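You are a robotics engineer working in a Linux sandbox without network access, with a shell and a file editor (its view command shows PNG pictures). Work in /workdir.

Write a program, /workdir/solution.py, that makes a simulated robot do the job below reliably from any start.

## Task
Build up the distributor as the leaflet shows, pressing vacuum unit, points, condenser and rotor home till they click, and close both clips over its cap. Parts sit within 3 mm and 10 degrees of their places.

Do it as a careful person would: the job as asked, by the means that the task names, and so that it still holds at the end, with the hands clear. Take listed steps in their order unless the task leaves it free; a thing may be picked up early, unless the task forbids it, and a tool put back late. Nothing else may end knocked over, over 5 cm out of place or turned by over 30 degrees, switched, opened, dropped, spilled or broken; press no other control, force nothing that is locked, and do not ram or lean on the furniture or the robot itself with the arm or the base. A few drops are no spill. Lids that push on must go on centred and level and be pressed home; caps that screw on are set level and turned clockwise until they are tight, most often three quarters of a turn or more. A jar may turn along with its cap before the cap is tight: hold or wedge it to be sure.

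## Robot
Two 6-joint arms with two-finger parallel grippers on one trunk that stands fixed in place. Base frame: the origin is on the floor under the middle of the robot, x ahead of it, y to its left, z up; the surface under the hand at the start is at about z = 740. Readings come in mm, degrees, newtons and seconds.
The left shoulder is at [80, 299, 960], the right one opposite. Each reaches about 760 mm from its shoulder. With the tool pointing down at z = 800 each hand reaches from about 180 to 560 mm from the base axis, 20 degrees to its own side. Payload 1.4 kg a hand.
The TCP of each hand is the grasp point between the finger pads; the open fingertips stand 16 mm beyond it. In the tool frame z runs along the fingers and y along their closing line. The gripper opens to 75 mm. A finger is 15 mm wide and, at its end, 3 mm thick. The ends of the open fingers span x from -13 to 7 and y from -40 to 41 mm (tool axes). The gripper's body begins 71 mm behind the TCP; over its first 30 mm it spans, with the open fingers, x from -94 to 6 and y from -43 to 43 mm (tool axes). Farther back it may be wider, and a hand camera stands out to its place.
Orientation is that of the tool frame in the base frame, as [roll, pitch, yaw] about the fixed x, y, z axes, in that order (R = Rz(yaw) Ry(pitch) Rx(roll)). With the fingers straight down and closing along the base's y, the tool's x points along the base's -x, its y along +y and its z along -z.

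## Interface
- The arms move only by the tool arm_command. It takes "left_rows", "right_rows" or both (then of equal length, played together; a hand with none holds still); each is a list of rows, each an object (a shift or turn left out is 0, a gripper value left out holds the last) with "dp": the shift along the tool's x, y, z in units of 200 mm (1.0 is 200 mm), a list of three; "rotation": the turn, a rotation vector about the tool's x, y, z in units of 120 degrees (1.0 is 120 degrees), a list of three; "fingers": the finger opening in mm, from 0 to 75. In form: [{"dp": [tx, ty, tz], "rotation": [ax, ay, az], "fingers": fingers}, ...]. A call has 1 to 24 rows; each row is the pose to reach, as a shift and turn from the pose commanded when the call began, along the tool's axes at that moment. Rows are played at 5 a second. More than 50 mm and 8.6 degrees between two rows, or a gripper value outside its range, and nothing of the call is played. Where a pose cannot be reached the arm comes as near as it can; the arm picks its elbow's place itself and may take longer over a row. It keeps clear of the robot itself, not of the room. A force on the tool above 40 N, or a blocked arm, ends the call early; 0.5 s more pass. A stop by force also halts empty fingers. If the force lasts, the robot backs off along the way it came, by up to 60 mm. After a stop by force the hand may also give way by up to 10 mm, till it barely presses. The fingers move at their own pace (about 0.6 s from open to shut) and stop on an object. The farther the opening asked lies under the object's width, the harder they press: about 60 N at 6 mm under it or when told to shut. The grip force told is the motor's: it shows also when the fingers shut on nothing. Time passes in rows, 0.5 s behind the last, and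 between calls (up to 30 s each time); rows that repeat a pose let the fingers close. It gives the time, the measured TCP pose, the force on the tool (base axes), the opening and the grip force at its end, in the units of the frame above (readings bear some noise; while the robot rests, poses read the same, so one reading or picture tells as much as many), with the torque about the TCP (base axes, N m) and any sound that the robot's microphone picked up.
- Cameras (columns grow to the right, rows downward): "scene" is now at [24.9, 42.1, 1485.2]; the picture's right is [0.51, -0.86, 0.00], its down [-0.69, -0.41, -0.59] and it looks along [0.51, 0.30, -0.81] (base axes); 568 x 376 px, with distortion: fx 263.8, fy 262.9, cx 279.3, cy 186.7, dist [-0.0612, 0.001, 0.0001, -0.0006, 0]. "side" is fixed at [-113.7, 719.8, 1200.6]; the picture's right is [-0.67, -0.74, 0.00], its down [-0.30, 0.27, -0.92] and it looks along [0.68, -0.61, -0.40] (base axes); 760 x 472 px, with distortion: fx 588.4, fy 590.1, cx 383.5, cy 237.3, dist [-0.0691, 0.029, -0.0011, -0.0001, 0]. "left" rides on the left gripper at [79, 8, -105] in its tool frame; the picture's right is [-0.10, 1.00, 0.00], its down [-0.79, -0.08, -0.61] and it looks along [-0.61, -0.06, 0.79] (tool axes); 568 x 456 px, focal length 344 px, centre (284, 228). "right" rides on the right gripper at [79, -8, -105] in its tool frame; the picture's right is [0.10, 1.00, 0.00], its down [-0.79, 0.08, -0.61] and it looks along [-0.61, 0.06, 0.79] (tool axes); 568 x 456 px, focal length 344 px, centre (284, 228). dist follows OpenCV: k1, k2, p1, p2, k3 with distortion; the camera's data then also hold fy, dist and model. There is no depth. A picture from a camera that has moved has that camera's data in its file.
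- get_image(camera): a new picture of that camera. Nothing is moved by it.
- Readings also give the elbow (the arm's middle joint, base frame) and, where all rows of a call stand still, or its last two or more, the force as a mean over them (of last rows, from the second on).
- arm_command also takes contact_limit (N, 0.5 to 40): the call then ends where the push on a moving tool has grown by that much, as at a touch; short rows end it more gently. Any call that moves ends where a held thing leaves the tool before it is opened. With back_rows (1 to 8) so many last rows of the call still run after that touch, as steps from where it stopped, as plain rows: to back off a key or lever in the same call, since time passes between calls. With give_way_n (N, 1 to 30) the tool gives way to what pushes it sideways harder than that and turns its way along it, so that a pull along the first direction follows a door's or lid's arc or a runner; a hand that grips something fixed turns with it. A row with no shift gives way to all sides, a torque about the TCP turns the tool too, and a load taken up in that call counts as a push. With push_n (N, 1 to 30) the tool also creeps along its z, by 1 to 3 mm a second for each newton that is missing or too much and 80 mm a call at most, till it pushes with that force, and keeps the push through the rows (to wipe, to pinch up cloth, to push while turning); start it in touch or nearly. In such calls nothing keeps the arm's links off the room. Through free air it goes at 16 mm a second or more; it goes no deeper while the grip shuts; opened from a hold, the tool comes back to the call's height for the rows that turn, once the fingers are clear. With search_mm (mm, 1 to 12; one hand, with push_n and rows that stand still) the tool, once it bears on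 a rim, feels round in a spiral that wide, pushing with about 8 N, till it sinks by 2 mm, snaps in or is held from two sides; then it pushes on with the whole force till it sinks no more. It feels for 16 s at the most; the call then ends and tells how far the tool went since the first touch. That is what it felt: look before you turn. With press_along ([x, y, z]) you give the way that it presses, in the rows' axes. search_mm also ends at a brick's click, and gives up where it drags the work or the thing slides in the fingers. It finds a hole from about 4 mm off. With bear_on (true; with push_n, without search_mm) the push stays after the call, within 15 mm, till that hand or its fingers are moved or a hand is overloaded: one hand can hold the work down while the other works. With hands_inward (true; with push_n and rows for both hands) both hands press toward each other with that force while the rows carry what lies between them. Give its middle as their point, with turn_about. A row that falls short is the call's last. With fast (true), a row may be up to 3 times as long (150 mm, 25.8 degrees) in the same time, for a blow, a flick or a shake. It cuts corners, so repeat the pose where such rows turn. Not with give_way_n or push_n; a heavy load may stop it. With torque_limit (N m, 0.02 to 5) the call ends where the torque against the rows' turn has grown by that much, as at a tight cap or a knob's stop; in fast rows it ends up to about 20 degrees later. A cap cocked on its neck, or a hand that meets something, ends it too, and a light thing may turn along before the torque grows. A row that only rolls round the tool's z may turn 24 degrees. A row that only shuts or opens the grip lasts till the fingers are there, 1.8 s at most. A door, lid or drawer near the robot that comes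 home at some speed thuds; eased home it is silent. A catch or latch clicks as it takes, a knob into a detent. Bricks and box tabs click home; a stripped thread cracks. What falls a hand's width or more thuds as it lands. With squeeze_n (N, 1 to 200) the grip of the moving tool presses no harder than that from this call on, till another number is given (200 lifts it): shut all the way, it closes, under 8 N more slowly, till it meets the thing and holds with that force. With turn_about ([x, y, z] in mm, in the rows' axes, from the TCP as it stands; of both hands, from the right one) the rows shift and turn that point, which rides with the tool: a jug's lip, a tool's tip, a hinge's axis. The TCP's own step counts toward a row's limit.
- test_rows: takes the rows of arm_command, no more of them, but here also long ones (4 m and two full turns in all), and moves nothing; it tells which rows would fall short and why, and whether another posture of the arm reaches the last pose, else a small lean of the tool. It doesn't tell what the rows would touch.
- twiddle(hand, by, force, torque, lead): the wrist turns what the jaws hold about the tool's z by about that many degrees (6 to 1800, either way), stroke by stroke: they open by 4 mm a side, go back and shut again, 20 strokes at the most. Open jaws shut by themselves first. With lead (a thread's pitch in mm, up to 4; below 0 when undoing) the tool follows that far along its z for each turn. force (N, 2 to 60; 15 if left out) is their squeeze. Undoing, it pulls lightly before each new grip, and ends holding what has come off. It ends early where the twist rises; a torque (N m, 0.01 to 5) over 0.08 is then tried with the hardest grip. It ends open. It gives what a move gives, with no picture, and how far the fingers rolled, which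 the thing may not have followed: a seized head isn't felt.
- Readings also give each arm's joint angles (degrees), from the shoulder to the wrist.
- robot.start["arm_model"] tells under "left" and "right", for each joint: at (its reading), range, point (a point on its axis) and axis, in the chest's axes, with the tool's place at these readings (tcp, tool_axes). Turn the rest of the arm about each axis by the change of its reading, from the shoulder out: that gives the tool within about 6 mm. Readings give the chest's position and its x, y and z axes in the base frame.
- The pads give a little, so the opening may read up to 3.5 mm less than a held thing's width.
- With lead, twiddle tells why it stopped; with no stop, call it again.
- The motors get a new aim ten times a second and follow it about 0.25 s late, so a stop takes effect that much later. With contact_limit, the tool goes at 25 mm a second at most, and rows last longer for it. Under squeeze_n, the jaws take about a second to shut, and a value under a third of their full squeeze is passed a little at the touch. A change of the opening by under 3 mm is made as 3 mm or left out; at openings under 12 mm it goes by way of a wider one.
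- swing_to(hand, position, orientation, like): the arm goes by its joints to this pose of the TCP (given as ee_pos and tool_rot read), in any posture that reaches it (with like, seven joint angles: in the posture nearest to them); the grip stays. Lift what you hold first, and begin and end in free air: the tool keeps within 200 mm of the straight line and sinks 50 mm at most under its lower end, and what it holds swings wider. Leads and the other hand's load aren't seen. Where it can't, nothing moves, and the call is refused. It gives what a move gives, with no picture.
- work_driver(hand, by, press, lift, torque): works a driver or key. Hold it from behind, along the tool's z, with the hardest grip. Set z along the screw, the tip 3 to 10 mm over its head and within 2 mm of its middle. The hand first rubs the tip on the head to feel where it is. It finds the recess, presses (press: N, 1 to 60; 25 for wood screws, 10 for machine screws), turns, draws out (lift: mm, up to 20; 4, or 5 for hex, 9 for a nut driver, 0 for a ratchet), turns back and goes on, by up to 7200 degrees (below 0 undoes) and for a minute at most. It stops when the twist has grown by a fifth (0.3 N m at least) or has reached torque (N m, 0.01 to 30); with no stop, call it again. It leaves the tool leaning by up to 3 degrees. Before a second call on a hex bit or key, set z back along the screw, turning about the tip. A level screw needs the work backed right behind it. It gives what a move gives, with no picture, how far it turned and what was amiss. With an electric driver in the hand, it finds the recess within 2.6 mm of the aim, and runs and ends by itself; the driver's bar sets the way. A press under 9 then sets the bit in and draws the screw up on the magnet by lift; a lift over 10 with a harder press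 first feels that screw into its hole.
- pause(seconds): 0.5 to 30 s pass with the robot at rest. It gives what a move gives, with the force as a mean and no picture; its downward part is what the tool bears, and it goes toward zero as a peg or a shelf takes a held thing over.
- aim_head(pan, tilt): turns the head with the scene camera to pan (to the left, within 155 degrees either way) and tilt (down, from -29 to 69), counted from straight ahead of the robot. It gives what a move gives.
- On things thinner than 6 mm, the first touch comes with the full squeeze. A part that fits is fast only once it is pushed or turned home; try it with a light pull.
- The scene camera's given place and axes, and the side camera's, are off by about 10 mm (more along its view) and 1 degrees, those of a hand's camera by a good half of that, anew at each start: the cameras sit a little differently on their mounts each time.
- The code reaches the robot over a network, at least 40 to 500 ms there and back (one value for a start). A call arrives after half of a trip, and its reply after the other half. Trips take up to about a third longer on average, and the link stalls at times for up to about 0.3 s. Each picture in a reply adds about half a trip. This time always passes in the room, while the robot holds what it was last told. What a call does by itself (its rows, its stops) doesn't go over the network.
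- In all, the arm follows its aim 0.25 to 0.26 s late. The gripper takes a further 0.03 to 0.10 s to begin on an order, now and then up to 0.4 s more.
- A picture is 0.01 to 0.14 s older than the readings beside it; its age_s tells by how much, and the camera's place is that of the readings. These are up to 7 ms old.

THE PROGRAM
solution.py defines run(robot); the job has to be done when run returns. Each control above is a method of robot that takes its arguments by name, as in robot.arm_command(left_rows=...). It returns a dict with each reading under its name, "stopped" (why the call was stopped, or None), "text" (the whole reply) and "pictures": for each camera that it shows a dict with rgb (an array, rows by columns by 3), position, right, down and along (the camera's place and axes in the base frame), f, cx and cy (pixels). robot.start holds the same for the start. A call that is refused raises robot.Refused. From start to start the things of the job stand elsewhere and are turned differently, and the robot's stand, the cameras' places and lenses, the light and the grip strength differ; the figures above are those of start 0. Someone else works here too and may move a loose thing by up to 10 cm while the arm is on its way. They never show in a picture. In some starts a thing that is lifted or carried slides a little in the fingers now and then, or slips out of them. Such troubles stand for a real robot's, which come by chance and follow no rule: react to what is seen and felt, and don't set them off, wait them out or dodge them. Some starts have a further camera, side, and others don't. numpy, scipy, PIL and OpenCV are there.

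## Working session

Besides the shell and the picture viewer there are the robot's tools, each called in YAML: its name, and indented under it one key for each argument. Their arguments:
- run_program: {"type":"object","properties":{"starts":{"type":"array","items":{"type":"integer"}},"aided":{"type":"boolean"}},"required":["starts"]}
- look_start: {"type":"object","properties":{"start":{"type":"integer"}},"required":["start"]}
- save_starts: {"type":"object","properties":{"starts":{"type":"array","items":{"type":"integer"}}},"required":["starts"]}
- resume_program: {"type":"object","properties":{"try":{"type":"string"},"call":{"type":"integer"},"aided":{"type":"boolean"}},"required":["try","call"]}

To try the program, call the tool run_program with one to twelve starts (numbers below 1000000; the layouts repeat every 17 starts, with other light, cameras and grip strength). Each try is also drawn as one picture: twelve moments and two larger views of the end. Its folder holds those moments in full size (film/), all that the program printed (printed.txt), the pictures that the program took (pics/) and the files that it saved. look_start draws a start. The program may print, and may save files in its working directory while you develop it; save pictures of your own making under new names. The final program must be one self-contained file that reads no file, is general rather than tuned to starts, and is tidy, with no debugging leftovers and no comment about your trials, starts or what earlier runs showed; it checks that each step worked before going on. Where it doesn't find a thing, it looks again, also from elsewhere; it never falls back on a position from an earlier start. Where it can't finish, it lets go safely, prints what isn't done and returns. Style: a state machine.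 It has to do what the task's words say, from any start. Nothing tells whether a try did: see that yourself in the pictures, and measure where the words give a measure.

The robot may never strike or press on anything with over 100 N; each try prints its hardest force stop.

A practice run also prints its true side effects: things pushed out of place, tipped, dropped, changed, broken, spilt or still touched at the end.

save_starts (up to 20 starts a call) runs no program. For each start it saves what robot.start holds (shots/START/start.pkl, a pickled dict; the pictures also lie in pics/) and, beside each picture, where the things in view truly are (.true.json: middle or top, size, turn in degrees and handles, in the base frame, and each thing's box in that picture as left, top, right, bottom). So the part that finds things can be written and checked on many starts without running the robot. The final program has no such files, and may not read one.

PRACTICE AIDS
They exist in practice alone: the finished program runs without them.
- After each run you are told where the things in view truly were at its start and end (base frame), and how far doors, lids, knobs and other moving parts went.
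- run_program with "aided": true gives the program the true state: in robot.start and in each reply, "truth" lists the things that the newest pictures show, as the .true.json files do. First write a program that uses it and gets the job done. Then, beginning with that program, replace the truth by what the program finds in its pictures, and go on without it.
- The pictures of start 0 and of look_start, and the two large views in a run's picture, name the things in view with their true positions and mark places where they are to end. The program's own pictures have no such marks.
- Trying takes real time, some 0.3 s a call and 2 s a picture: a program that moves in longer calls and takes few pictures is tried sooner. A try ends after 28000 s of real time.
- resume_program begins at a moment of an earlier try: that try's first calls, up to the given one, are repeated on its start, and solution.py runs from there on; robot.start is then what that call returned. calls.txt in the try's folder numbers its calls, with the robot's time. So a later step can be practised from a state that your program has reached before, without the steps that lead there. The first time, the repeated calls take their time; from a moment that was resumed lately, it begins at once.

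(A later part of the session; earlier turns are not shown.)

```bash
cd /workdir && cat src/b_models.py src/z_dev.py mk.sh st.sh lg.sh t59.py ck.py
```

```text
# ----------------------------------------------------------------------------------------------
# The things of the job. The housing's origin is on the bench under its bowl; its vacuum socket
# opens toward -x and its clips stand at +y and -y.
# ----------------------------------------------------------------------------------------------

BENCH, ALLOY, BLUE, STEEL, DARK, BRASS, RED, ORANGE, MAROON, BLACK, BEECH, PAPER = range(12)

CLIP_PIVOT = (0, 56.2, 66)
CLIP_OPEN = 75
FINGER_Z = np.array([-71, -62, -50, -35, -20, -8, 2, 10, 16])
FINGER_FAR = np.array([-94, -92, -64.6, -48.8, -35.8, -24.9, -15.3, -8.2, -2.8])
FINGER_REACH = np.array([-96, -96, -91, -56.5, -38.3, -27.5, -17.6, -10.2, -5.6])
FINGER_NEAR = 7.8
FINGER_THICK = np.array([24, 24, 22.4, 16.7, 10.5, 7.2, 5, 3.8, 2.2])


def housing_solids():
    flat = np.radians(np.linspace(-35.7, 35.7, 9))
    bowl = [(14, 58), (14, 68), (46.1, 68), (46.1, 84), (43, 84), (41.6, 82.6), (41.6, 74), (7.8, 74),
            (6.2, 72.4), (6.2, 44)]
    socket = [(10.8, 20), (10.8, 43.5), (6.2, 43.5), (6.1, 43.4), (6.1, 29.5)]
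    return [box(-48, 48, -62, 62, 0, 7.6, BLUE), box(-21, 21, -23.4, 23.4, 7.6, 33, BLUE),
            lathe(bowl, [ALLOY] * 8 + [BLACK], 48), placed(lathe(socket, [ALLOY] * 3 + [BLACK]), ry(-90), (0, 0, 54)),
            loft([np.stack([41.6 * np.cos(flat), 41.6 * np.sin(flat), 0 * flat + z], 1) for z in (74, 81.4)], ALLOY),
            *both_ways(box(45.75, 49.7, -10.9, 10.9, 70, 82.4, ALLOY), box(7, 9, 44, 60, 60.4, 69.2, ALLOY),
                       box(-9, -7, 44, 60, 60.4, 69.2, ALLOY),
                       *[placed(lathe([(4.9, 7.6), (4.9, 8.6)], STEEL, 14), at=(35.6, y, 0)) for y in (-50.2, 50.2)])]


def clip_solids():
    return [box(-5.9, 5.9, -0.7, 0.7, 0, 34.6, STEEL), box(-5.9, 5.9, -6.4, 0, 32.4, 34.6, STEEL),
            placed(box(-5.9, 5.9, -0.7, 0.7, 0, 13, STEEL), rx(-40), (0, 0, 36))]


def vacuum_solids():
    profile = [(2.1, -62.6), (3.7, -57), (3, -57), (3, -49.6), (16.5, -48), (21.9, -43.8), (21.9, -38.4),
               (22.6, -38.4), (22.6, -35.3), (21.9, -35.3), (21.9, -29.3), (18.3, -26.4), (9.9, -24.9),
               (9.9, -12.7), (5.9, -12.7), (5.9, 0)]
    return [placed(lathe(profile, [BRASS] * 14 + [STEEL], 28), ry(90))]


def plate_solids():
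    def pocket(y, a, b):
        return loft([rectangle(-a - wall, a + wall, y - b - wall, y + b + wall, z)
                     for wall, z in ((1.1, 4), (1.1, 8.4), (0, 7.3), (0, 4))], STEEL, caps=False)

    return [flatted(lathe([(7.5, 0), (41, 0), (41, 4), (7.5, 4)], STEEL, 48, caps=False), high=33),
            lathe([(11.6, 4), (11.6, 18), (7.5, 18), (6.3, 16.5), (6.3, 0)], BRASS, 24, caps=False),
            pocket(25.5, 14.75, 7.75), pocket(-25.5, 12.7, 8.65),
            *[placed(lathe([(3, 4), (3, 5.1)], STEEL, 12), at=(x, 0, 0)) for x in (-32.1, 25.1)]]


def points_solids():
    def rod(radius, length, turn, at, material):
        return placed(lathe([(radius, 0), (radius, length)], material, 10), rz(turn) @ ry(90), at)

    return [box(-14, 14, -7, 7, 0, 3.2, STEEL), box(-13.9, -3.2, -6.7, 6.7, 3.2, 16.7, RED),
            box(11.1, 14, -6.9, 6.9, 3.2, 16.8, STEEL), box(-3.2, 11.1, 4, 6.9, 3.2, 15, STEEL),
            placed(lathe([(2.3, 16.7), (2.3, 17)], BRASS, 12), at=(-8.5, 0, 0)), rod(1.8, 4, 0, (7.1, 0, 13), STEEL),
            rod(1.4, 7, -5, (-3.2, -3, 13), ORANGE), rod(1.4, 5, 40, (3.3, -3.5, 13), ORANGE)]


def condenser_solids():
    half = [(4.7, 12), (4.7, 11), (7.1, 11), (7.9, 10.2), (7.9, 3.85), (8.1, 3.85)]
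    can = lathe([(r, -z) for r, z in half] + half[::-1], [BLACK] + [STEEL] * 3 + [BLUE] * 3 + [STEEL] * 3 + [BLACK])
    return [box(-12, 12, -8, 8, 0, 1.7, STEEL), placed(can, ry(90), (0, 0, 8.8)),
            box(-3.9, 3.9, -8.2, 8.2, 1.7, 7.5, STEEL)]


def shaft_solids():
    stem = [(5.9, 6.3), (5.9, 59), (9.75, 59), (9.75, 69), (35, 69), (35, 72), (12.6, 72), (12.6, 76.9),
            (5.8, 76.9), (5.8, 84.3), (4.6, 84.3), (4.6, 92.5), (3.2, 94)]
    return [flatted(lathe([(5.9, 0), (5.9, 6.3)], STEEL), -2.05, 2.05),
            lathe(stem, [STEEL] * 3 + [DARK] * 3 + [STEEL] * 6, 32),
            *both_ways(placed(lathe([(2.2, 72), (2.2, 81.7), (0.7, 83.3)], STEEL, 10), at=(0, 22, 0)),
                       placed(lathe([(1.65, 72), (1.65, 77)], STEEL, 8), at=(31.3, -10.7, 0)))]


def weight_solids():
    def section(inner, outer):
        return np.array([[*inner, 0], [*inner, 8.5], [*outer, 8.5], [*outer, 0]])

    nose = [section((22 - 7.65 * cos(a), -7.65 * sin(a)), (22 + 7.65 * cos(a), -7.65 * sin(a))) for a in (80, 60, 40, 20)]
    body = [section((14.3 * cos(a), 14.3 * sin(a)), (29.6 * cos(a), 29.6 * sin(a))) for a in np.linspace(0, 95, 13)]
    return [loft(nose + body, DARK), placed(lathe([(2.7, -0.05), (2.7, 8.55)], BLACK, 12), at=(22, 0, 0))]


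def rotor_solids():
    return [lathe([(12, 0), (12, 16.7)], ORANGE, 28), box(0, 27.6, -6.7, 6.7, 9.9, 16.7, ORANGE),
            box(-3.3, 30.5, -3.4, 3.4, 16.7, 17.9, BRASS)]


def cap_solids():
    def tower(radius, low, top):
        return lathe([(radius, low), (radius, top), (3.2, top), (3.2, top - 8)], [MAROON, MAROON, BLACK], 16)

    wall = [(50.5, 0), (50.5, 6.2), (47.6, 10.7), (44.2, 64.5), (39, 67.7), (22, 70), (8, 72)]
    return [lathe(wall, MAROON, 48), tower(8.6, 70, 99.7),
            *[placed(tower(6, 64.5, 81.6), at=rz(60 * k) @ [33, 0, 0]) for k in range(6)]]


def lug_solids():
    return both_ways(box(-7.8, 7.8, 44, 53, 13.3, 21, MAROON))


def block_solids():
    return [box(-22, 22, -22, 22, 0, 40, BEECH), lathe([(7, 35), (7, 40.05)], BLACK, 16)]


def leaflet_solids():
    return [placed(box(0, 2, -210, 210, 0, 297, PAPER), ry(27))]


def hand_mesh(opening):
    inner = opening / 2 + np.array([2, 2, 1.5, 1, 0.5, 0, 0, 0, 0])
    back = opening / 2 + np.array([2, 2, 3, 2.3, 1.5, 0.7, 0, 0, 0])
    edge = [8, 8, 8, 7, 6, 5, 4, 3, 1.5]
    rings = [np.array([[FINGER_FAR[k], back[k], z], [6.4, inner[k], z], [FINGER_NEAR, inner[k] + FINGER_THICK[k], z],
                       [FINGER_FAR[k], back[k] + edge[k], z]]) for k, z in enumerate(FINGER_Z)]
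    return Mesh(loft(rings, BLACK), loft([ring[::-1] * [1, -1, 1] for ring in rings], BLACK),
                box(-94, 8, -70, 70, -90, -64, BLACK))


class Kind:
    """A kind of thing: its shape and the ways in which it can lie on the bench."""

    def __init__(self, name, solids, key, weight=0.0, rests=(np.eye(3),), period=360, lookalike=360, axis=None):
        self.name, self.mesh, self.key, self.weight = name, Mesh(*solids), key, weight
        self.period, self.lookalike, self.axis = period, lookalike, axis
        self.rests = [self.resting(rot) for rot in rests]
        self.cloud = self.mesh.cloud(1.2 + self.mesh.radius / 32)
        self.tree = cKDTree(self.cloud)

    def resting(self, rot):
        """The pose with this turn that has the thing's middle over the origin and its foot at z = 0."""
        x, y, _ = rot @ self.mesh.middle
        return pose(rot, (-x, -y, -(self.mesh.points @ rot[2]).min()))

    def lying_near(self, frame):
        """The pose of rest on the bench that is nearest to a frame."""
        rot = frame[:3, :3]
        if self.axis is None:
            up = max((rot @ rest[2, :3] for rest in self.rests), key=lambda up: up[2])
            rot = rotmat(unit(np.cross(up, UP)) * angle_between(up, UP)) @ rot
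        elif self is VACUUM:
            rot = rz(heading(rot[:, 0])) @ ry(angle_between(rot[:, 0], UP) - 90)
        return shift(*carry(frame, self.mesh.middle)[:2], TABLE) @ self.resting(rot)


LEVEL = np.eye(3)
HOUSING = Kind("housing", housing_solids(), BLUE)
CLIP = Kind("clip", clip_solids(), STEEL)
LEAFLET = Kind("leaflet", leaflet_solids(), PAPER)
BLOCK = Kind("block", block_solids(), BEECH, period=90)
VACUUM = Kind("vacuum unit", vacuum_solids(), BRASS, 0.6, (LEVEL, ry(28), ry(-52)), axis=(1, 0, 0))
PLATE = Kind("plate", plate_solids(), STEEL, 1.8, lookalike=20)
POINTS = Kind("points", points_solids(), RED, 0.2, (rx(90), rx(-90), LEVEL, rx(180), ry(90), ry(-90)))
CONDENSER = Kind("condenser", condenser_solids(), STEEL, 0.2, (LEVEL, rx(90), ry(90), rx(180)), period=180)
SHAFT = Kind("shaft", shaft_solids(), DARK, 1.8, (ry(65), LEVEL, ry(20), ry(40), ry(145)), period=180, lookalike=30,
             axis=(0, 0, 1))
WEIGHT = Kind("weight", weight_solids(), DARK, 0.4, (LEVEL, rx(180), ry(90) @ rz(-42), ry(-90) @ rz(-42)))
ROTOR = Kind("rotor", rotor_solids(), ORANGE, 0.15, (LEVEL, rx(180), ry(11) @ rx(90), ry(11) @ rx(-90)))
CAP = Kind("cap", cap_solids() + lug_solids(), MAROON, 1.5, period=180, lookalike=20)
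BARE_CAP, LUGS = Mesh(*cap_solids()), Mesh(*lug_solids())


# ---------------------------------------------------------------- development only
import pickle, sys, os, time, collections
np.set_printoptions(precision=2, suppress=True, linewidth=200)
LOG = open('log.txt', 'w', buffering=1)
DEV = dict(calls=0, pics=0, truth={}, t=0.0)
def note(*a): print(f"[{DEV['calls']} t{DEV['t']:.0f} p{DEV['pics']}]", *[np.round(x, 2) if isinstance(x, (float, np.ndarray)) else x for x in a], file=LOG)
class Tap:
    def __init__(s, robot): s.r = robot; s.start = robot.start; s.Refused = robot.Refused; s.f = open('tape.pkl', 'wb'); pickle.dump(('start', {}, dict(robot.start)), s.f)
    def __getattr__(s, name):
        def f(**k):
            r = getattr(s.r, name)(**k); DEV['calls'] += 1; DEV['t'] = r.get('t', DEV['t']); DEV['pics'] += name == 'get_image'
            pickle.dump((name, k, {a: b for a, b in r.items() if a != 'pictures' or name == 'get_image'}), s.f); s.f.flush()
            if 'truth' in r: DEV['truth'] = r['truth']
            if name == 'get_image': DEV['rgb'] = r['pictures'][k['camera']]['rgb']
            if name != 'get_image':
                extra = [l for l in r['text'].split('\n') if not l.startswith(('left', 'right', 't:', 'chest', 'head'))]
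                if r['stopped'] or r.get('heard') or 'out of reach' in r['text']: note('TEXT', r['stopped'], r.get('heard'), [l for l in extra if 'reach' in l], [l for l in r['text'].split('\n') if 'out of reach' in l])
            return r
        return f
_pinit = Picture.__init__
def pinit(s, d): _pinit(s, d); s.raw = d['rgb']; s.no = DEV['pics']; s.call = DEV['calls']
Picture.__init__ = pinit
os.makedirs('fits', exist_ok=True); FITS = open('fits.pkl', 'wb')
def shot(fit, label, size=220):
    pic = fit.picture; u = pic.project(carry(fit.frame, fit.mesh.points)); c = (u.min(0) + u.max(0)) / 2; h = (u.max(0) - u.min(0)).max() / 2 * 1.3 + 8; z = size / (2 * h)
    M = np.array([[-z, 0, size / 2 + z * c[0]], [0, -z, size / 2 + z * c[1]]]); im = cv2.warpAffine(np.ascontiguousarray(pic.raw[:, :, ::-1]), M, (size, size), flags=cv2.INTER_CUBIC)
    for p in fit.outline().pixels[::1 if z > 1.5 else 2]: cv2.circle(im, tuple(np.round((M @ [*p, 1]) * 8).astype(int)), 3, (0, 0, 255), -1, cv2.LINE_AA, 3)
    for k, t in enumerate((f'p{pic.no} {label}', f'{fit.support:.2f} {fit.colour:.2f} {fit.shown:.2f}')):
        cv2.putText(im, t, (2, 12 + 13 * k), 0, .42, (0, 0, 0), 3); cv2.putText(im, t, (2, 12 + 13 * k), 0, .42, (0, 255, 255), 1)
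    nm = lambda m: next((k.name for k in KINDS.values() if k.mesh is m), None) or float(m.points[1, 1] * 2 - 4)
    pickle.dump(dict(pic=pic.no, call=pic.call, kind=nm(fit.mesh), frame=fit.frame, others=[(nm(m), f) for m, f in fit.others], label=label, support=fit.support, colour=fit.colour, shown=fit.shown), FITS); FITS.flush()
    DEV['n'] = DEV.get('n', 0) + 1; cv2.imwrite(f"fits/{DEV['n']:03d}_p{pic.no:03d}_{label.replace(' ', '_')}.png", im)
_record = World.record
def record(s, view, thing, fit):
    before = step_between(inv(view.camera) @ thing.frame, fit.frame); _record(s, view, thing, fit); shot(fit, thing.kind.name[:6])
    note('  saw', view.arm.name[0], thing.kind.name, f'{fit.support:.2f} {fit.colour:.2f} {fit.shown:.2f}', 'at', thing.middle, 'miss', before, 'noise', view.noise, view.arm.slack[0])
World.record = record

def noted(s, view, fit):
    shot(fit, 'held'); L = view.arm.load; F = view.arm.mount @ fit.frame
    note('  held', L.kind.name, f'{fit.support:.2f} {fit.colour:.2f} {fit.shown:.2f}', 'vs prior', step_between(np.eye(4), F @ inv(L.prior)), 'open', view.arm.opening)
Arm.force = property(lambda s: np.array(s.link.readings.get(f"{s.name}_mean force", s.reading("wrist_force"))))
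_pl = Fit.plausible.fget
def pl(s): DEV['fit'] = s; return _pl(s)
Fit.plausible = property(pl)
_tl = World.track_load
def track_load(s, view, *g):
    ok = _tl(s, view, *g); noted(s, view, DEV['fit']); return ok
World.track_load = track_load
def truth_of(kind):
    KN = {WEIGHT: 'advance weight', PLATE: 'breaker plate', POINTS: 'breaker points', CONDENSER: 'condenser', CAP: 'distributor cap', SHAFT: 'distributor shaft', ROTOR: 'rotor', VACUUM: 'vacuum unit', CLIP: 'spring clip'}
    T = DEV['truth']; T = T.get('things', []) if isinstance(T, dict) else T
    return [(t['centre'], t.get('yaw'), t.get('tilt')) for t in T if KN[kind] in t['name']]
def miss_of(s): a = s.move.arm; return s.base_frame(s.seat)[:3, :3].T @ (a.tool @ a.load.frame - s.goal)[:3, 3]
_sight = Job.sight
def sight(s):
    _sight(s); a = s.move.arm
    note('  SIGHT miss', miss_of(s), 'rot', step_between(s.goal, a.tool @ a.load.frame)[3:].round(1), 'F', a.force, 'truth', truth_of(s.seat.kind))
Job.sight = sight
_bear = Arm.bear
def bear(s, stages, point):
    try: _bear(s, stages, point)
    finally: note('  push', round(norm(stages[0][1])), 'miss', (s.tool - s.tool_at(stages[0][0]) @ s.tweak)[:3, 3].round(1), 'F', s.force, 'clicks', s.link.clicks)
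Arm.bear = bear
_wiggle = Job.wiggle
def wiggle(s, *a):
    b = miss_of(s); _wiggle(s, *a); note('  wiggle', b.round(1), '->', miss_of(s).round(1), 'F', s.move.arm.force)
Job.wiggle = wiggle
_glide = Arm.glide
def glide(s, goal, *a, **k):
    _glide(s, goal, *a, **k); note('    glide', (s.tool - goal)[:3, 3].round(1), 'lag', (s.aim - s.joints - s.burden()).round(1))
Arm.glide = glide
KINDS = {k.name: k for k in globals().values() if isinstance(k, Kind)}
def freeze(o, memo):
    import copy
    if id(o) in memo: return memo[id(o)]
    if isinstance(o, Kind): return ('@kind', o.name)
    if isinstance(o, (Tap, Picture, Mesh)): return None
    if isinstance(o, np.ndarray): return None if o.dtype == np.uint8 and o.size > 50000 else o
    if isinstance(o, collections.Counter): return ('@counter', dict(o))
    if isinstance(o, list): r = memo[id(o)] = []; r += [freeze(x, memo) for x in o]; return r
    if isinstance(o, tuple): return tuple(freeze(x, memo) for x in o)
    if isinstance(o, dict): return ('@dict', [(freeze(k, memo), freeze(v, memo)) for k, v in o.items()])
    if globals().get(type(o).__name__) is type(o):
        r = memo[id(o)] = {'@class': type(o).__name__}; r.update({k: freeze(v, memo) for k, v in vars(o).items() if k not in ('readings', 'robot')}); return r
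    return o
def thaw(o, memo):
    if id(o) in memo: return memo[id(o)]
    if isinstance(o, list): r = memo[id(o)] = []; r += [thaw(x, memo) for x in o]; return r
    if isinstance(o, tuple):
        if len(o) == 2 and isinstance(o[0], str) and o[0].startswith('@'):
            return KINDS[o[1]] if o[0] == '@kind' else collections.Counter(o[1]) if o[0] == '@counter' else {thaw(k, memo): thaw(v, memo) for k, v in o[1]}
        return tuple(thaw(x, memo) for x in o)
    if isinstance(o, dict):
        r = memo[id(o)] = object.__new__(globals()[o['@class']]); vars(r).update({k: thaw(v, memo) for k, v in o.items() if k != '@class'}); return r
    return o
os.makedirs('ck', exist_ok=True)
def checkpoint(job, state):
    rd = {k: v for k, v in job.link.readings.items() if k != 'pictures'}
    pickle.dump((freeze(job, {}), state.__name__, {k: DEV[k] for k in ('calls', 'pics')}, rd), open(f"ck/{DEV['calls']}.pkl", 'wb'))
def restore(robot, run, call):
    import glob
    frozen, name, dev, rd = pickle.load(open((glob.glob(f'/workdir/runs/{run}/ck/{call}.pkl') or glob.glob(f'/workdir/runs/{run}*/ck/{call}.pkl'))[0], 'rb')); DEV.update(dev)
    job = thaw(frozen, {}); job.link.robot = robot; job.link.readings = rd
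    for k, v in vars(Job(type('R', (), dict(start=rd)))).items(): vars(job).setdefault(k, v)
    for a in job.arms:
        for k, v in vars(Arm(job.link, a.name)).items(): vars(a).setdefault(k, v)
    if not job.clips:
        job.clips = dict(zip((1, -1), job.world.find(CLIP)))
        for c in job.clips.values(): c.doubt = np.diag(CLIP_SPREAD ** 2)
    if job.move: vars(job.move).setdefault('part', job.part); vars(job.move.grasp).setdefault('shifted', False); vars(job.move).setdefault('shoved', False)
    return job, getattr(job, {'approach': 'choose', 'close_clips': 'choose', 'finish': 'choose'}.get(name, name))
def describe(job, state):
    m = job.move; txt = ''
    if state.__name__ in ('approach', 'line_up', 'set_down') and m:
        tl = lambda F: round(angle_between((F @ m.grasp.tool)[:3, 2], -UP) * -np.sign((F @ m.grasp.tool)[2, 0]))
        txt = f"{job.part.kind.name} {m.arm.name} tilt {tl(job.part.frame)}/{tl(m.goal)} w{m.grasp.width} cost {m.cost:.1f} final {m.final} firm {m.grasp.firm} shoved {m.shoved} from {job.part.middle} to {m.goal[:3, 3]}"
    note('STATE', state.__name__, txt)

def gallery(job, n=5):
    """extra close views of the assembly"""
    used = []
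    def worth(arm, joints):
        cam = arm.tool_at(joints) @ arm.mount; d = unit(cam[:3, 3] - point)
        return min([angle_between(d, u) for u in used] + [50]) / 8
    for k in range(n):
        point = carry(job.housing.frame, (-25 if job.step == 1 else 0, 0, 65 if job.step < 3 else 90))
        v = job.look_at(point, 175 if k % 2 == 0 else 210, None, worth) or job.look_at(point, 240, None, worth)
        if v:
            used.append(unit(v.camera[:3, 3] - point))
            for t in [job.housing] + job.seated: job.world.track(v, t)

_track = World.track
def track(s, view, thing):
    ok = _track(s, view, thing)
    if not ok:
        fit = s.fit(view, thing)
        if fit and fit.slide().shown >= 0.12: fit.settle(); note('  NOT SEEN', thing.kind.name, f'{fit.support:.2f} {fit.colour:.2f} {fit.shown:.2f}'); shot(fit, 'not')
    return ok
World.track = track

_ca = Crew.clip_angle
def clip_angle(s, view, side):
    a = _ca(s, view, side); note('  CLIP', side, a); return a
Crew.clip_angle = clip_angle
#!/bin/bash
# usage: mk.sh UNTIL_STEP [RUN CALL]
cd /workdir; cat > exp/cur.py <<Q
def run(robot):
    import traceback
    tap = Tap(robot); t = time.process_time(); RES = "$2"
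    if RES: job, state = restore(tap, RES, "$3")
    else: job = Job(tap); state = job.start
    try:
        while state and job.step < $1:
            describe(job, state); checkpoint(job, state); was = state.__name__
            try: state = state()
            except Setback as setback:
                note('SETBACK', was, setback); state = job.after(setback)
                if "$STOP": break
            if was == 'check' and "$GALLERY": gallery(job)
        if state: checkpoint(job, state); note('END', state.__name__)
    except Exception: note(traceback.format_exc()); print(traceback.format_exc()[-300:])
    print('step', job.step, 'calls', DEV['calls'], 'pics', DEV['pics'], 'cpu', round(time.process_time() - t))
Q
./build.sh src/z_dev.py $EXTRA exp/cur.py
#!/bin/bash
# st.sh RUN... : one line per pick
for r in "$@"; do for d in /workdir/runs/${r}*; do echo "== $(basename $d)"; grep -h "STATE\|SETBACK\|TEXT\|Trace" $d/log.txt | awk '{c=$1; sub(/\[/,"",c); $1=$2=$3=""; $0=$0; if ($1=="STATE" && $2=="approach") { n=($3=="vacuum")?1:0; printf "\n%s %s %s %s:", c, $3,substr($(4+n),1,1),$(6+n)} else if ($1=="TEXT") { if ($2!="None") printf "STOP "; if ($0 ~ /snap|click/) printf "* "; if ($0 ~ /pop/) printf "POP "; if ($0 ~ /thud/) printf "THUD ";} else if ($1=="SETBACK") {$1=$2=""; printf "<%s:%s> ", c, $0} else if ($2 !~ /^(grip|convey|choose|release|check|line_up|recover)$/) printf "%s ", $2}'; echo; done; done
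#!/bin/bash
# lg.sh RUN [pattern to drop]
F=/workdir/runs/$1/log.txt; [ -f $F ] || F=$(ls /workdir/runs/$1*/log.txt | head -1)
grep -v "${2:-saw . housing}" $F | sed -e 's/  */ /g' -e 's/\[ /[/g' -e 's/ noise.*//' -e 's/ t[0-9]* p/ p/' | cut -c1-190
from ck import *
import re
os.chdir('/workdir')
for d in sorted(glob.glob('runs/04[0-48]_*')+glob.glob('runs/050_*')):
    L=open(d+'/log.txt').read().split('\n'); cur=None; out=[]
    for l in L:
        m=re.search(r'STATE line_up vacuum unit (\w+) tilt -?\d+/(-?\d+)',l)
        if m: cur=True; out.append(f'| {m[1][0]}{m[2]}')
        elif 'STATE line_up' in l: cur=False
        if cur:
            if 'was blocked' in l: out.append('B'+re.search(r'row (\d+)',l)[1])
            m=re.search(r'push (\d+) miss.*clicks (\d+)',l)
            if m and m[1]!='0': out.append(m[1]+('*' if m[2]!='0' else ''))
    if out: print(d[5:],' '.join(out))
"""load a checkpoint offline: from ck import *; job=load(RUN,CALL)"""
import os,sys,glob
os.makedirs('/tmp/off',exist_ok=True); _cwd=os.getcwd(); os.chdir('/tmp/off')
for _f in sorted(glob.glob('/workdir/src/[a-h]_*.py'))+['/workdir/src/z_dev.py']: exec(compile(open(_f).read(),_f,'exec'),globals())
LOG=sys.stdout
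def load(run,call): return restore(None,run,call)[0]
def tape(run):
    f=open(sorted(glob.glob(f'/workdir/runs/{run}*/tape.pkl'),key=len)[0],'rb'); out=[]
    while True:
        try: out.append(pickle.load(f))
        except EOFError: return out
```

```bash
cd /workdir && OMP_NUM_THREADS=1 python t59.py; ./lg.sh 050_start103 | awk '{c=substr($1,2)+0; if (c>55 && c<100) print}' | grep -v "saw\|glide" | head -50
```

```text
040_start11 | l24 8 14 19 B10 24*
040_start12 | l24 8 14 19 24*
040_start3 | r25 8 14 19 24*
040_start9 | l24 8 14 19 B10 24 B9 24*
041_start22 | l24 8 14 19 B10 24*
041_start24 | l24 8 14 19 B10 24*
041_start25 | l23 8 14 19 24*
041_start26 | l24 8 14 19*
041_start30 | l24 8 14 19 24*
041_start31 | r24 8 14 19 24 24 24*
041_start32 | l24 8 14 19 24 B21 24*
041_start33 | l24 8 14 19*
042_start17 | l23 8 14 19*
042_start18 | l24 8 14 19 B10 24*
042_start19 | r24 8 14 19 24 B24 24*
042_start21 | l24 8 14 19*
042_start23 | l30 8 14 19 B9 24*
042_start27 | l23 8 14 19*
042_start37 | r23 8 14 19 24*
042_start48 | r24 8 14 19 24*
044_start44 | l24 8 14 19 24*
044_start51 | l23 8 14 19*
044_start52 | l23 8 14 19*
044_start54 | r24 8 14 19 24*
044_start58 | l24 8 14 19*
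044_start65 | r24 8 14 19 24 24*
048_start38 | l24 8 14 19 24 B24 24*
048_start42 | l24 8 14 19 24 24*
048_start47 | l23 8 14 19 24*
048_start51 | l23 8 14 19*
050_start100 | l23 8 14 19*
050_start101 | l24 8 14 19*
050_start102 | l24 8 14 19 B9 24*
050_start103 | l18 8 14 19 B10 24 | l18 8 14 19 B9 24 | l49 8 14 19 24 B24 24*
050_start104 | r23 8 14 19 24 B24 24*
050_start105 | r24 8 14 19 24*
050_start106 | l24 8 14 19 24 B24 24*
050_start107 | l24 8 14 19 B10 24 | l48 | l23 8 14 19 B10 24*
050_start108 | l29 8 14 19 B10 24*
050_start109 | l24 8 14 19 B10 24 B9 24*
050_start110 | l23 8 14 19 24*
050_start111 | l24 8 14 19*
[56 p17] STATE press 
[57 p17] wiggle [-2.1 0.3 -0.2] -> [-0.4 1.4 -0.6] F [-6. 0.5 -0.8]
[58 p17] push 8 miss [-0.5 0.5 0.5] F [-3.2 0.4 -1.7] clicks 0
[59 p17] push 14 miss [-0.1 1.9 0.6] F [-4.2 -0.1 -1.6] clicks 0
[60 p17] push 19 miss [-0. 1.9 0.6] F [-1.5 -0.9 -1.3] clicks 0
[61 p17] TEXT stopped in row 10 (left hand): the arm was blocked; the commanded pose is now the measured one None [] []
[61 p17] push 24 miss [-16.6 4.2 -0.9] F [-1. 0.6 -0.2] clicks 0
[61 p17] STATE shift_grip 
[62 p17] push 0 miss [5.7 0.4 -2.6] F [-2.4 0.7 1.8] clicks 0
[65 p17] SETBACK shift_grip the fingers did not close on the vacuum unit as they should
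[65 p17] STATE recover 
[68 p17] STATE choose 
[68 p17] STATE seek 
[72 p18] STATE choose 
[72 p18] STATE approach vacuum unit left tilt 50/42 w45.6 cost 5.6 final True firm True shoved False from [445.9 164.95 764.05] to [487.66 176.15 794.08]
[74 p19] SETBACK approach the vacuum unit is no longer where it was
[74 p19] STATE recover 
[75 p19] STATE choose 
[75 p19] STATE seek 
[79 p21] STATE choose 
[79 p21] STATE approach vacuum unit left tilt 34/24 w45.6 cost 6.6 final True firm True shoved False from [451.35 173.89 765.16] to [487.66 176.15 794.08]
[81 p22] SETBACK approach the vacuum unit is no longer where it was
[81 p22] STATE recover 
[82 p22] STATE choose 
[82 p22] STATE seek 
[84 p23] STATE choose 
[84 p23] STATE approach vacuum unit left tilt 29/18 w45.6 cost 6.8 final True firm True shoved False from [440.93 170.4 764.51] to [487.66 176.15 794.08]
[86 p24] STATE choose 
[86 p24] STATE approach vacuum unit left tilt 39/18 w45.6 cost 7.4 final True firm True shoved False from [443.67 176.13 780.79] to [487.66 176.15 794.07]
[88 p25] STATE grip 
[97 p27] held vacuum unit 0.41 0.81 1.00 vs prior [-0.18 -0.17 -0.21 -0.3 0.33 -0.12] open 44.4
[97 p27] STATE convey 
[97 p27] STATE line_up vacuum unit left tilt 39/18 w45.6 cost 7.4 final True firm True shoved False from [443.19 176.18 781.07] to [487.66 176.15 794.07]
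[99 p28] held vacuum unit 0.42 0.67 1.00 vs prior [-0.31 -0.23 -0.14 -0.61 0. 0.13] open 44.4
[99 p28] SIGHT miss [-17.99 0.06 1.5 ] rot [0.4 -0.8 -0.1] F [-0.5 0.4 -0.6] truth [([434.0, 175.0, 795.0], -90.0, 90)]
[99 p28] STATE insert 
```

```bash
cd /workdir && cat src/c_fit.py; cat exp/drop.py; cat g2.py
```

```text
# ----------------------------------------------------------------------------------------------
# Fitting meshes to pictures
# ----------------------------------------------------------------------------------------------


# Colours against the bench's wood, as logarithms: red over green, blue over green, brightness.
# Each row has a material, its share of that material, the mean and the spread.
SHADES = [
    (BENCH, 0.66, -0.00, 0.02, -0.04, 0.028, 0.039, 0.121),
    (BENCH, 0.34, 0.04, -0.03, -0.34, 0.028, 0.039, 0.229),
    (ALLOY, 0.78, -0.12, 0.20, 0.01, 0.028, 0.039, 0.269),
    (ALLOY, 0.22, -0.01, 0.04, -0.33, 0.028, 0.046, 0.156),
    (BLUE, 0.58, -0.25, 0.42, -0.51, 0.032, 0.039, 0.285),
    (BLUE, 0.42, -0.25, 0.40, -0.70, 0.163, 0.182, 0.460),
    (STEEL, 0.52, -0.11, 0.21, -0.02, 0.028, 0.039, 0.317),
    (STEEL, 0.29, 0.04, -0.04, -0.45, 0.028, 0.039, 0.194),
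    (STEEL, 0.19, -0.03, 0.09, -0.32, 0.028, 0.048, 0.304),
    (STEEL, 0.15, 0.00, 0.08, -1.30, 0.060, 0.080, 0.400),
    (DARK, 0.58, -0.16, 0.26, -0.64, 0.030, 0.039, 0.316),
    (DARK, 0.42, -0.01, 0.06, -1.11, 0.054, 0.088, 0.398),
    (BRASS, 0.43, 0.13, -0.37, -0.55, 0.042, 0.058, 0.160),
    (BRASS, 0.35, 0.04, -0.21, -0.30, 0.043, 0.069, 0.167),
    (BRASS, 0.23, -0.05, -0.05, 0.12, 0.028, 0.077, 0.176),
    (RED, 1.00, 0.54, 0.04, -0.50, 0.190, 0.066, 0.313),
    (ORANGE, 0.60, 0.23, -0.14, -0.23, 0.113, 0.124, 0.198),
    (ORANGE, 0.40, 0.49, -0.32, -0.84, 0.047, 0.068, 0.153),
    (MAROON, 0.69, 0.26, -0.00, -1.07, 0.055, 0.078, 0.208),
    (MAROON, 0.31, 0.09, 0.13, -0.66, 0.083, 0.063, 0.311),
    (BLACK, 0.53, -0.14, 0.25, -1.37, 0.050, 0.053, 0.549),
    (BLACK, 0.47, 0.02, 0.03, -0.86, 0.044, 0.080, 0.481),
    (BEECH, 0.67, 0.08, -0.15, -0.41, 0.040, 0.082, 0.199),
    (BEECH, 0.33, 0.07, -0.16, -0.09, 0.043, 0.085, 0.183),
    (PAPER, 1.00, -0.15, 0.30, 0.24, 0.030, 0.039, 0.121),
]
SHADE_LOW, SHADE_STEP, SHADE_COUNT = np.array([-0.8, -0.9, -2.8]), np.array([0.03, 0.035, 0.1]), (64, 64, 36)


def evidence_table():
    """For each colour and material: from -1 where the colour speaks against it to 1 where for it."""
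    colours = SHADE_LOW + SHADE_STEP * np.indices(SHADE_COUNT).reshape(3, -1).T
    density = np.full((len(colours), PAPER + 1), 0.01)
    for material, share, *numbers in SHADES:
        mean, spread = np.reshape(numbers, (2, 3))
        density[:, material] += share / spread.prod() / (1 + np.sum(((colours - mean) / spread) ** 2, axis=1) / 8) ** 5.5
    odds = density / np.maximum(density[:, :1], density.max(axis=1, keepdims=True) / 12)
    odds[:, BENCH] = density[:, BENCH] / density[:, 1:].max(axis=1)
    return np.clip(np.log(odds) / 2, -1, 1).astype(np.float32)


EVIDENCE = evidence_table()


class Picture:
    """A hand camera's picture with its gradients and colours."""

    def __init__(self, data):
        rgb = np.asarray(data["rgb"], np.uint8)
        self.focal, self.centre = float(data["f"]), np.array([data["cx"], data["cy"]], float) - 0.5
        self.size = np.array(rgb.shape[1::-1])
        axes = np.array([data["right"], data["down"], data["along"]]).T
        self.frame = pose(Rotation.from_matrix(axes).as_matrix(), data["position"])
        self.rgb = cv2.GaussianBlur(rgb.astype(np.float32), (0, 0), 0.6)
        self.dx = cv2.Scharr(self.rgb, cv2.CV_32F, 1, 0, scale=1 / 32)
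        self.dy = cv2.Scharr(self.rgb, cv2.CV_32F, 0, 1, scale=1 / 32)
        self.shades = np.clip(np.rint((self.colours() - SHADE_LOW) / SHADE_STEP), 0, np.array(SHADE_COUNT) - 1)
        self.shades = np.ravel_multi_index(self.shades.astype(int).transpose(2, 0, 1), SHADE_COUNT).astype(np.int32)

    def colours(self):
        some = self.rgb[::4, ::4].reshape(-1, 3) + 1
        red, blue = some[:, 0] / some[:, 1], some[:, 2] / some[:, 1]
        wood = some[(red > 1.05) & (red < 1.45) & (blue > 0.5) & (blue < 0.88) & (some[:, 1] > 60)]
        usual = np.array([180, 150, 105])
        logs = np.log(self.rgb * (usual / np.median(np.vstack([wood, usual]), axis=0)) + 8) - np.log(usual + 8)
        return logs @ np.array([[1, 0, 1 / 3], [-1, -1, 1 / 3], [0, 1, 1 / 3]])

    def evidence(self, pixels, materials):
        """How much the colours at the pixels speak for the materials."""
        x, y = np.moveaxis(np.clip(np.rint(pixels), 0, self.size - 1).astype(int), -1, 0)
        return EVIDENCE[self.shades[y, x], materials]

    def project(self, points):
        """Pixels of points in the camera's axes."""
        return points[..., :2] / np.maximum(points[..., 2:], 1.0) * self.focal + self.centre

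    def rays(self, pixels):
        flat = (np.asarray(pixels, float) - self.centre) / self.focal
        return np.concatenate([flat, np.ones_like(flat[..., :1])], axis=-1)

    def holds(self, pixels, border=3):
        return np.all((pixels >= border) & (pixels <= self.size - 1 - border), axis=-1)

    def edge_strength(self, pixels, normals):
        """How clearly an edge runs through the pixels (n x m x 2) across the normals (n x 2)."""
        dx, dy = sample(self.dx, pixels), sample(self.dy, pixels)
        nx, ny = normals[:, 0, None, None], normals[:, 1, None, None]
        across = np.sqrt(np.mean((dx * nx + dy * ny) ** 2, axis=2))
        along = np.sqrt(np.mean((dx * ny - dy * nx) ** 2, axis=2))
        level = sample(self.rgb, pixels).mean(axis=2)
        return np.maximum(across - along, 0) / (0.035 * level + 2.5)


def sample(image, pixels):
    pixels = np.asarray(pixels, np.float32)
    return cv2.remap(image, pixels[..., 0], pixels[..., 1], cv2.INTER_LINEAR, borderMode=cv2.BORDER_REPLICATE)


class Scenery:
    """The triangles that face a camera, ready to be hit by its rays."""

    def __init__(self, picture, bodies):
        corners, normals, owner, material = [], [], [], []
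        for index, (mesh, frame) in enumerate(bodies):
            triangles = carry(frame, mesh.points)[mesh.faces]
            turned = mesh.normals @ frame[:3, :3].T
            keep = (np.sum(turned * triangles[:, 0], axis=1) < -1e-3) & (triangles[:, :, 2].min(axis=1) > 5)
            corners.append(triangles[keep])
            normals.append(turned[keep])
            material.append(mesh.material[keep])
            owner.append(np.full(keep.sum(), index))
        corners, normals = np.vstack(corners), np.vstack(normals)
        self.picture = picture
        self.normals = np.vstack([normals, np.zeros(3)])
        self.owner, self.material = np.concatenate(owner + [[-1]]), np.concatenate(material + [[-1]])
        pixels = picture.project(corners)
        self.low, self.high = pixels.min(axis=1), pixels.max(axis=1)
        self.walls = np.cross(np.roll(corners, -1, axis=1), corners)
        self.nearness = normals / np.sum(normals * corners[:, 0], axis=1, keepdims=True)

    def hit(self, pixels):
        """The nearest triangle at each pixel (-1 for none), its depth, and whether the first body is there."""
        face, depth, first = np.full(len(pixels), -1), np.full(len(pixels), 1e5), np.zeros(len(pixels), bool)
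        rays = self.picture.rays(pixels)
        tiles = np.floor(pixels / 48).astype(int) @ [1, 1000]
        for tile in np.unique(tiles):
            these = np.nonzero(tiles == tile)[0]
            near = np.nonzero(np.all((self.high >= pixels[these].min(axis=0))
                                     & (self.low <= pixels[these].max(axis=0)), axis=1))[0]
            if len(near):
                ray = rays[these]
                inside = (ray @ self.walls[near, 0].T >= 0) & (ray @ self.walls[near, 1].T >= 0)
                nearness = (ray @ self.nearness[near].T) * (inside & (ray @ self.walls[near, 2].T >= 0))
                best = nearness.max(axis=1)
                face[these] = np.where(best > 0, near[nearness.argmax(axis=1)], -1)
                depth[these] = 1 / np.maximum(best, 1e-5)
                first[these] = np.any(nearness[:, self.owner[near] == 0] > 0, axis=1)
        return face, depth, first


class Outline:
    """Points on the edges of a mesh that a picture ought to show."""

    def __init__(self, picture, mesh, frame, others=(), spacing=3.0):
        points = carry(frame, mesh.points)
        facing = np.sum(mesh.normals @ frame[:3, :3].T * points[mesh.faces[:, 0]], axis=1) < 0
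        fronts = facing[mesh.edge_faces].sum(axis=1)
        edges = mesh.edges[(fronts == 1) | (mesh.sharp & (fronts == 2))]
        edges = edges[points[edges, 2].min(axis=1) > 20]
        span = picture.project(points[edges[:, 1]]) - picture.project(points[edges[:, 0]])
        length = np.linalg.norm(span, axis=1) + 1e-9
        count = np.clip(np.ceil(length / spacing), 1, 200).astype(int)
        which = np.repeat(np.arange(len(edges)), count)
        share = ((np.arange(len(which)) - (np.cumsum(count) - count)[which] + 0.5) / count[which])[:, None]
        local = mesh.points[edges[which, 0]] * (1 - share) + mesh.points[edges[which, 1]] * share
        seen = carry(frame, local)
        pixels = picture.project(seen)
        normals = (span[:, ::-1] * [1, -1] / length[:, None])[which]
        scenery = Scenery(picture, [(mesh, frame), *others])
        face, depth, _ = scenery.hit(np.vstack([pixels, pixels + 0.4 * normals, pixels - 0.4 * normals]))
        (_, one, two), (middle, first, second) = face.reshape(3, -1), depth.reshape(3, -1)
        differ = ((scenery.material[one] != scenery.material[two]) | (np.abs(first - second) > 4)
                  | (np.sum(scenery.normals[one] * scenery.normals[two], axis=1) < cos(25)))
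        own = (scenery.owner[one] == 0) | (scenery.owner[two] == 0)
        keep = differ & own & (middle > seen[:, 2] - 0.3) & picture.holds(pixels)
        self.local, self.pixels, self.normals = local[keep], pixels[keep], normals[keep]
        self.length = (length / count)[which][keep]
        self.sides = np.stack([scenery.material[one], scenery.material[two]], 1)[keep]


def pixel_slopes(picture, frame, local, normals):
    """How far edge points move across their edges for each of the six numbers of a step."""
    seen = carry(frame, local)
    across = np.column_stack([normals, -np.sum(normals * seen[:, :2], axis=1) / seen[:, 2]])
    across = (across * picture.focal / seen[:, 2:]) @ frame[:3, :3]
    return np.hstack([across, np.cross(local, across) * DEG])


def edge_peaks(picture, outline, reach):
    """The places and clearness of the edges that lie across each outline point."""
    offsets = np.arange(-reach - 0.5, reach + 0.75, 0.5)
    strength = picture.edge_strength(outline.pixels[:, None] + offsets[None, :, None] * outline.normals[:, None],
                                     outline.normals)
    strength = cv2.GaussianBlur(strength, (3, 1), 0)
    before, here, after = strength[:, :-2], strength[:, 1:-1], strength[:, 2:]
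    peak = (here > before) & (here >= after)
    places = offsets[1:-1] + 0.25 * (after - before) / np.maximum(2 * here - before - after, 1e-6) * peak
    return places, peak * here ** 2 / (here ** 2 + 0.6)


def match_edges(places, clearness, moved, width):
    """Each point's distance to its likeliest edge and the trust in that edge."""
    odds = clearness * np.exp(-0.5 * ((places - moved[:, None]) / width) ** 2)
    total = odds.sum(axis=1) + 1e-9
    return (odds * places).sum(axis=1) / total - moved, total / (total + 0.35)


class Painting:
    """The materials that a picture ought to show on a mesh, and the bench close round it."""

    def __init__(self, picture, mesh, frame, others=(), count=500):
        corners = picture.project(carry(frame, mesh.points))
        low, high = corners.min(axis=0), corners.max(axis=0)
        pace = max(math.sqrt(np.prod(high - low) / count), 1.0)
        grid = np.stack(np.meshgrid(*[np.arange(a - 2 * pace, b + 2 * pace, pace)
                                      for a, b in zip(low, high)]), axis=-1)
        pixels = grid.reshape(-1, 2)
        scenery = Scenery(picture, [(mesh, frame), *others])
        face, _, whole = scenery.hit(pixels)
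        own, inside = scenery.owner[face] == 0, picture.holds(pixels, 0)
        near = cv2.dilate(own.reshape(grid.shape[:2]).astype(np.uint8), np.ones((5, 5), np.uint8)).ravel() > 0
        keep = inside & (own | (near & (face < 0)))
        self.pixels, self.own = pixels[keep], own[keep]
        self.materials = np.where(own, scenery.material[face], BENCH)[keep]
        self.shown = self.own.sum() / max(whole.sum(), 1)

    def agreement(self, picture, offsets=np.zeros((1, 2))):
        """How well the picture's colours agree, at most 1, with the painting moved by each offset."""
        weights = np.where(self.own, 0.65 / max(self.own.sum(), 1), 0.35 / max((~self.own).sum(), 1))
        return picture.evidence(self.pixels + offsets[:, None], self.materials) @ weights / max(weights.sum(), 0.1)


class Fit:
    """A mesh laid on a picture, starting from a guess in the camera's axes and its covariance."""

    def __init__(self, picture, mesh, guess, doubt, others=()):
        self.picture, self.mesh, self.guess, self.doubt, self.others = picture, mesh, guess, doubt, others
        self.frame, self.grip, self.support, self.colour, self.shown = guess, np.zeros((6, 6)), 0.0, -1.0, 0.0

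    @property
    def score(self):
        return self.support + 0.5 * self.colour

    @property
    def plausible(self):
        return self.support > 0.3 and self.score > 0.44 and self.shown > 0.08

    @property
    def convincing(self):
        return self.support > 0.36 and self.score > 0.68 and self.shown > 0.7

    def beats(self, other):
        """Whether this fit is clearly better than another and clearly elsewhere."""
        apart = np.linalg.norm(carry(self.frame - other.frame, self.mesh.points), axis=1).max()
        return (self.score > other.score + 0.04 and self.shown > 0.6 * other.shown
                and (apart > 1.5 or not other.plausible))

    def slide(self):
        """Moves the mesh across the picture to where the colours agree best."""
        slopes = pixel_slopes(self.picture, self.frame, np.tile(self.mesh.middle, (2, 1)), np.eye(2))
        spread = slopes @ self.doubt @ slopes.T + 0.1 * np.eye(2)
        reach = np.minimum(3 * np.sqrt(np.diag(spread)), 70)
        painting = Painting(self.picture, self.mesh, self.frame, self.others)
        best = np.zeros(2)
        for span in (reach, reach / 6):
            offsets = best + np.stack(np.meshgrid(*np.linspace(-span, span, 15).T), axis=-1).reshape(-1, 2)
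            agreement = painting.agreement(self.picture, offsets)
            index = np.argmax(agreement - 0.004 * np.sum(offsets @ np.linalg.inv(spread) * offsets, axis=1))
            best, self.colour, self.shown = offsets[index], float(agreement[index]), painting.shown
        self.frame = self.frame @ step_pose(self.doubt @ slopes.T @ np.linalg.solve(spread, best))
        return self

    def turned(self, angle):
        """A new fit that starts from this one, turned about the mesh's z."""
        turn = pose(rz(angle))
        back = adjoint(inv(turn))
        fit = Fit(self.picture, self.mesh, self.guess @ turn, back @ self.doubt @ back.T, self.others)
        fit.frame = self.frame @ turn
        return fit

    def held_back(self):
        """The further step that the edges would have asked for without the guess."""
        pull = np.linalg.solve(self.doubt, step_between(self.guess, self.frame))
        return np.linalg.solve(self.grip + 1e-3 * np.eye(6), pull)

    def outline(self):
        return Outline(self.picture, self.mesh, self.frame, self.others)

    def settle(self, widths=(2.5, 1.6, 1.1, 0.8)):
        """Draws the mesh's edges onto those of the picture. The grip tells how firmly they hold it."""
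        prior = np.linalg.inv(self.doubt)
        for width in widths:
            outline = self.outline()
            if len(outline.pixels) < 8:
                self.support = 0.0
                return self
            places, clearness = edge_peaks(self.picture, outline, max(3, 2.5 * width))
            slopes = pixel_slopes(self.picture, self.frame, outline.local, outline.normals)
            step, so_far = np.zeros(6), step_between(self.guess, self.frame)
            for _ in range(6):
                miss, trust = match_edges(places, clearness, slopes @ step, width)
                weighted = slopes.T * (trust * outline.length / (10 * width ** 2))
                self.grip = weighted @ slopes
                step += np.linalg.solve(self.grip + prior, weighted @ miss - prior @ (step + so_far))
            self.frame = self.frame @ step_pose(step)
            self.support = float(trust @ outline.length / outline.length.sum())
        painting = Painting(self.picture, self.mesh, self.frame, self.others)
        self.colour, self.shown = float(painting.agreement(self.picture)[0]), painting.shown
        return self


class FingerFit(Fit):
    """The fingers laid on the picture of their own camera, by their dark silhouette."""

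    def outline(self):
        outline = Outline(self.picture, self.mesh, self.frame, spacing=4)
        keep = (outline.sides.min(axis=1) < 0) & (outline.local[:, 2] > -46)
        vars(outline).update({name: values[keep] for name, values in vars(outline).items()})
        return outline

    def slide(self):
        outline = self.outline()
        outward = (np.where(outline.sides[:, :1] < 0, 2.5, -2.5) * outline.normals)[:, None]
        shifts = np.array(list(itertools.product(np.arange(-15, 15.1, 1.5), repeat=3)))
        pixels = self.picture.project(carry(self.frame, outline.local[:, None] + shifts))
        light = np.log(self.picture.rgb.mean(axis=2) + 8)
        contrast = np.clip(sample(light, pixels + outward) - sample(light, pixels - outward), -0.3, 0.5)
        self.frame = self.frame @ shift(*shifts[contrast.mean(axis=0).argmax()])
        return self
import random
DROPS = collections.Counter({ROTOR: 3, CONDENSER: 2, POINTS: 1, WEIGHT: 1})
_convey = Job.convey
def convey(s):
    arm, kind = s.move.arm, s.part.kind
    if DROPS[kind] > 0 and s.move.final and not s.docked:
        rnd = random.Random(int(abs(arm.tool[0, 3]) * 1000))
        for _ in range(200):
            T = shift(rnd.uniform(-30, 30), rnd.uniform(-30, 30), rnd.uniform(50, 110)) @ arm.tool @ pose(ry(rnd.choice((-1, 1)) * rnd.uniform(25, 60)) @ rx(rnd.uniform(-35, 35)))
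            q = arm.joints_for(T)
            if joint_room(q) > 5 and arm_gap(s.world.things, arm, q, 50) > 25 and norm((T[:3, 3] - s.housing.middle)[:2]) > 110 and route(s.world.things, arm, q):
                DROPS[kind] -= 1; s.travel(arm, q); arm.set_fingers(arm.opening + 15); s.tries = 0
                note('  DROPPED', kind.name, T[:3, 3]); raise Setback('practice drop')
    return _convey(s)
convey.__name__ = 'convey'; Job.convey = convey
# g2.py RUN [pic nos] : whole pictures with the recorded fits
from g1 import *
run=sys.argv[1]; nos=eval(sys.argv[2]); P=pics(run); F=fits(run); out=[]
for n in nos:
    pic=Picture(P[n]); im=np.ascontiguousarray(P[n]['rgb'][:,:,::-1]).copy()
    for d in F:
        if d['pic']==n and len(sys.argv)<4:
            for p in Outline(pic,mesh_of(d['kind']),d['frame'],[(mesh_of(k),f) for k,f in d['others']],4).pixels: cv2.circle(im,tuple(np.round(p*8).astype(int)),6,(0,0,255) if d['label']=='not' else (0,255,0),-1,cv2.LINE_AA,3)
    cv2.putText(im,f"p{n}",(2,14),0,.5,(0,255,255),1); out.append(im)
cv2.imwrite('v/a.png',tile(out,3 if len(out)!=4 else 2))
```

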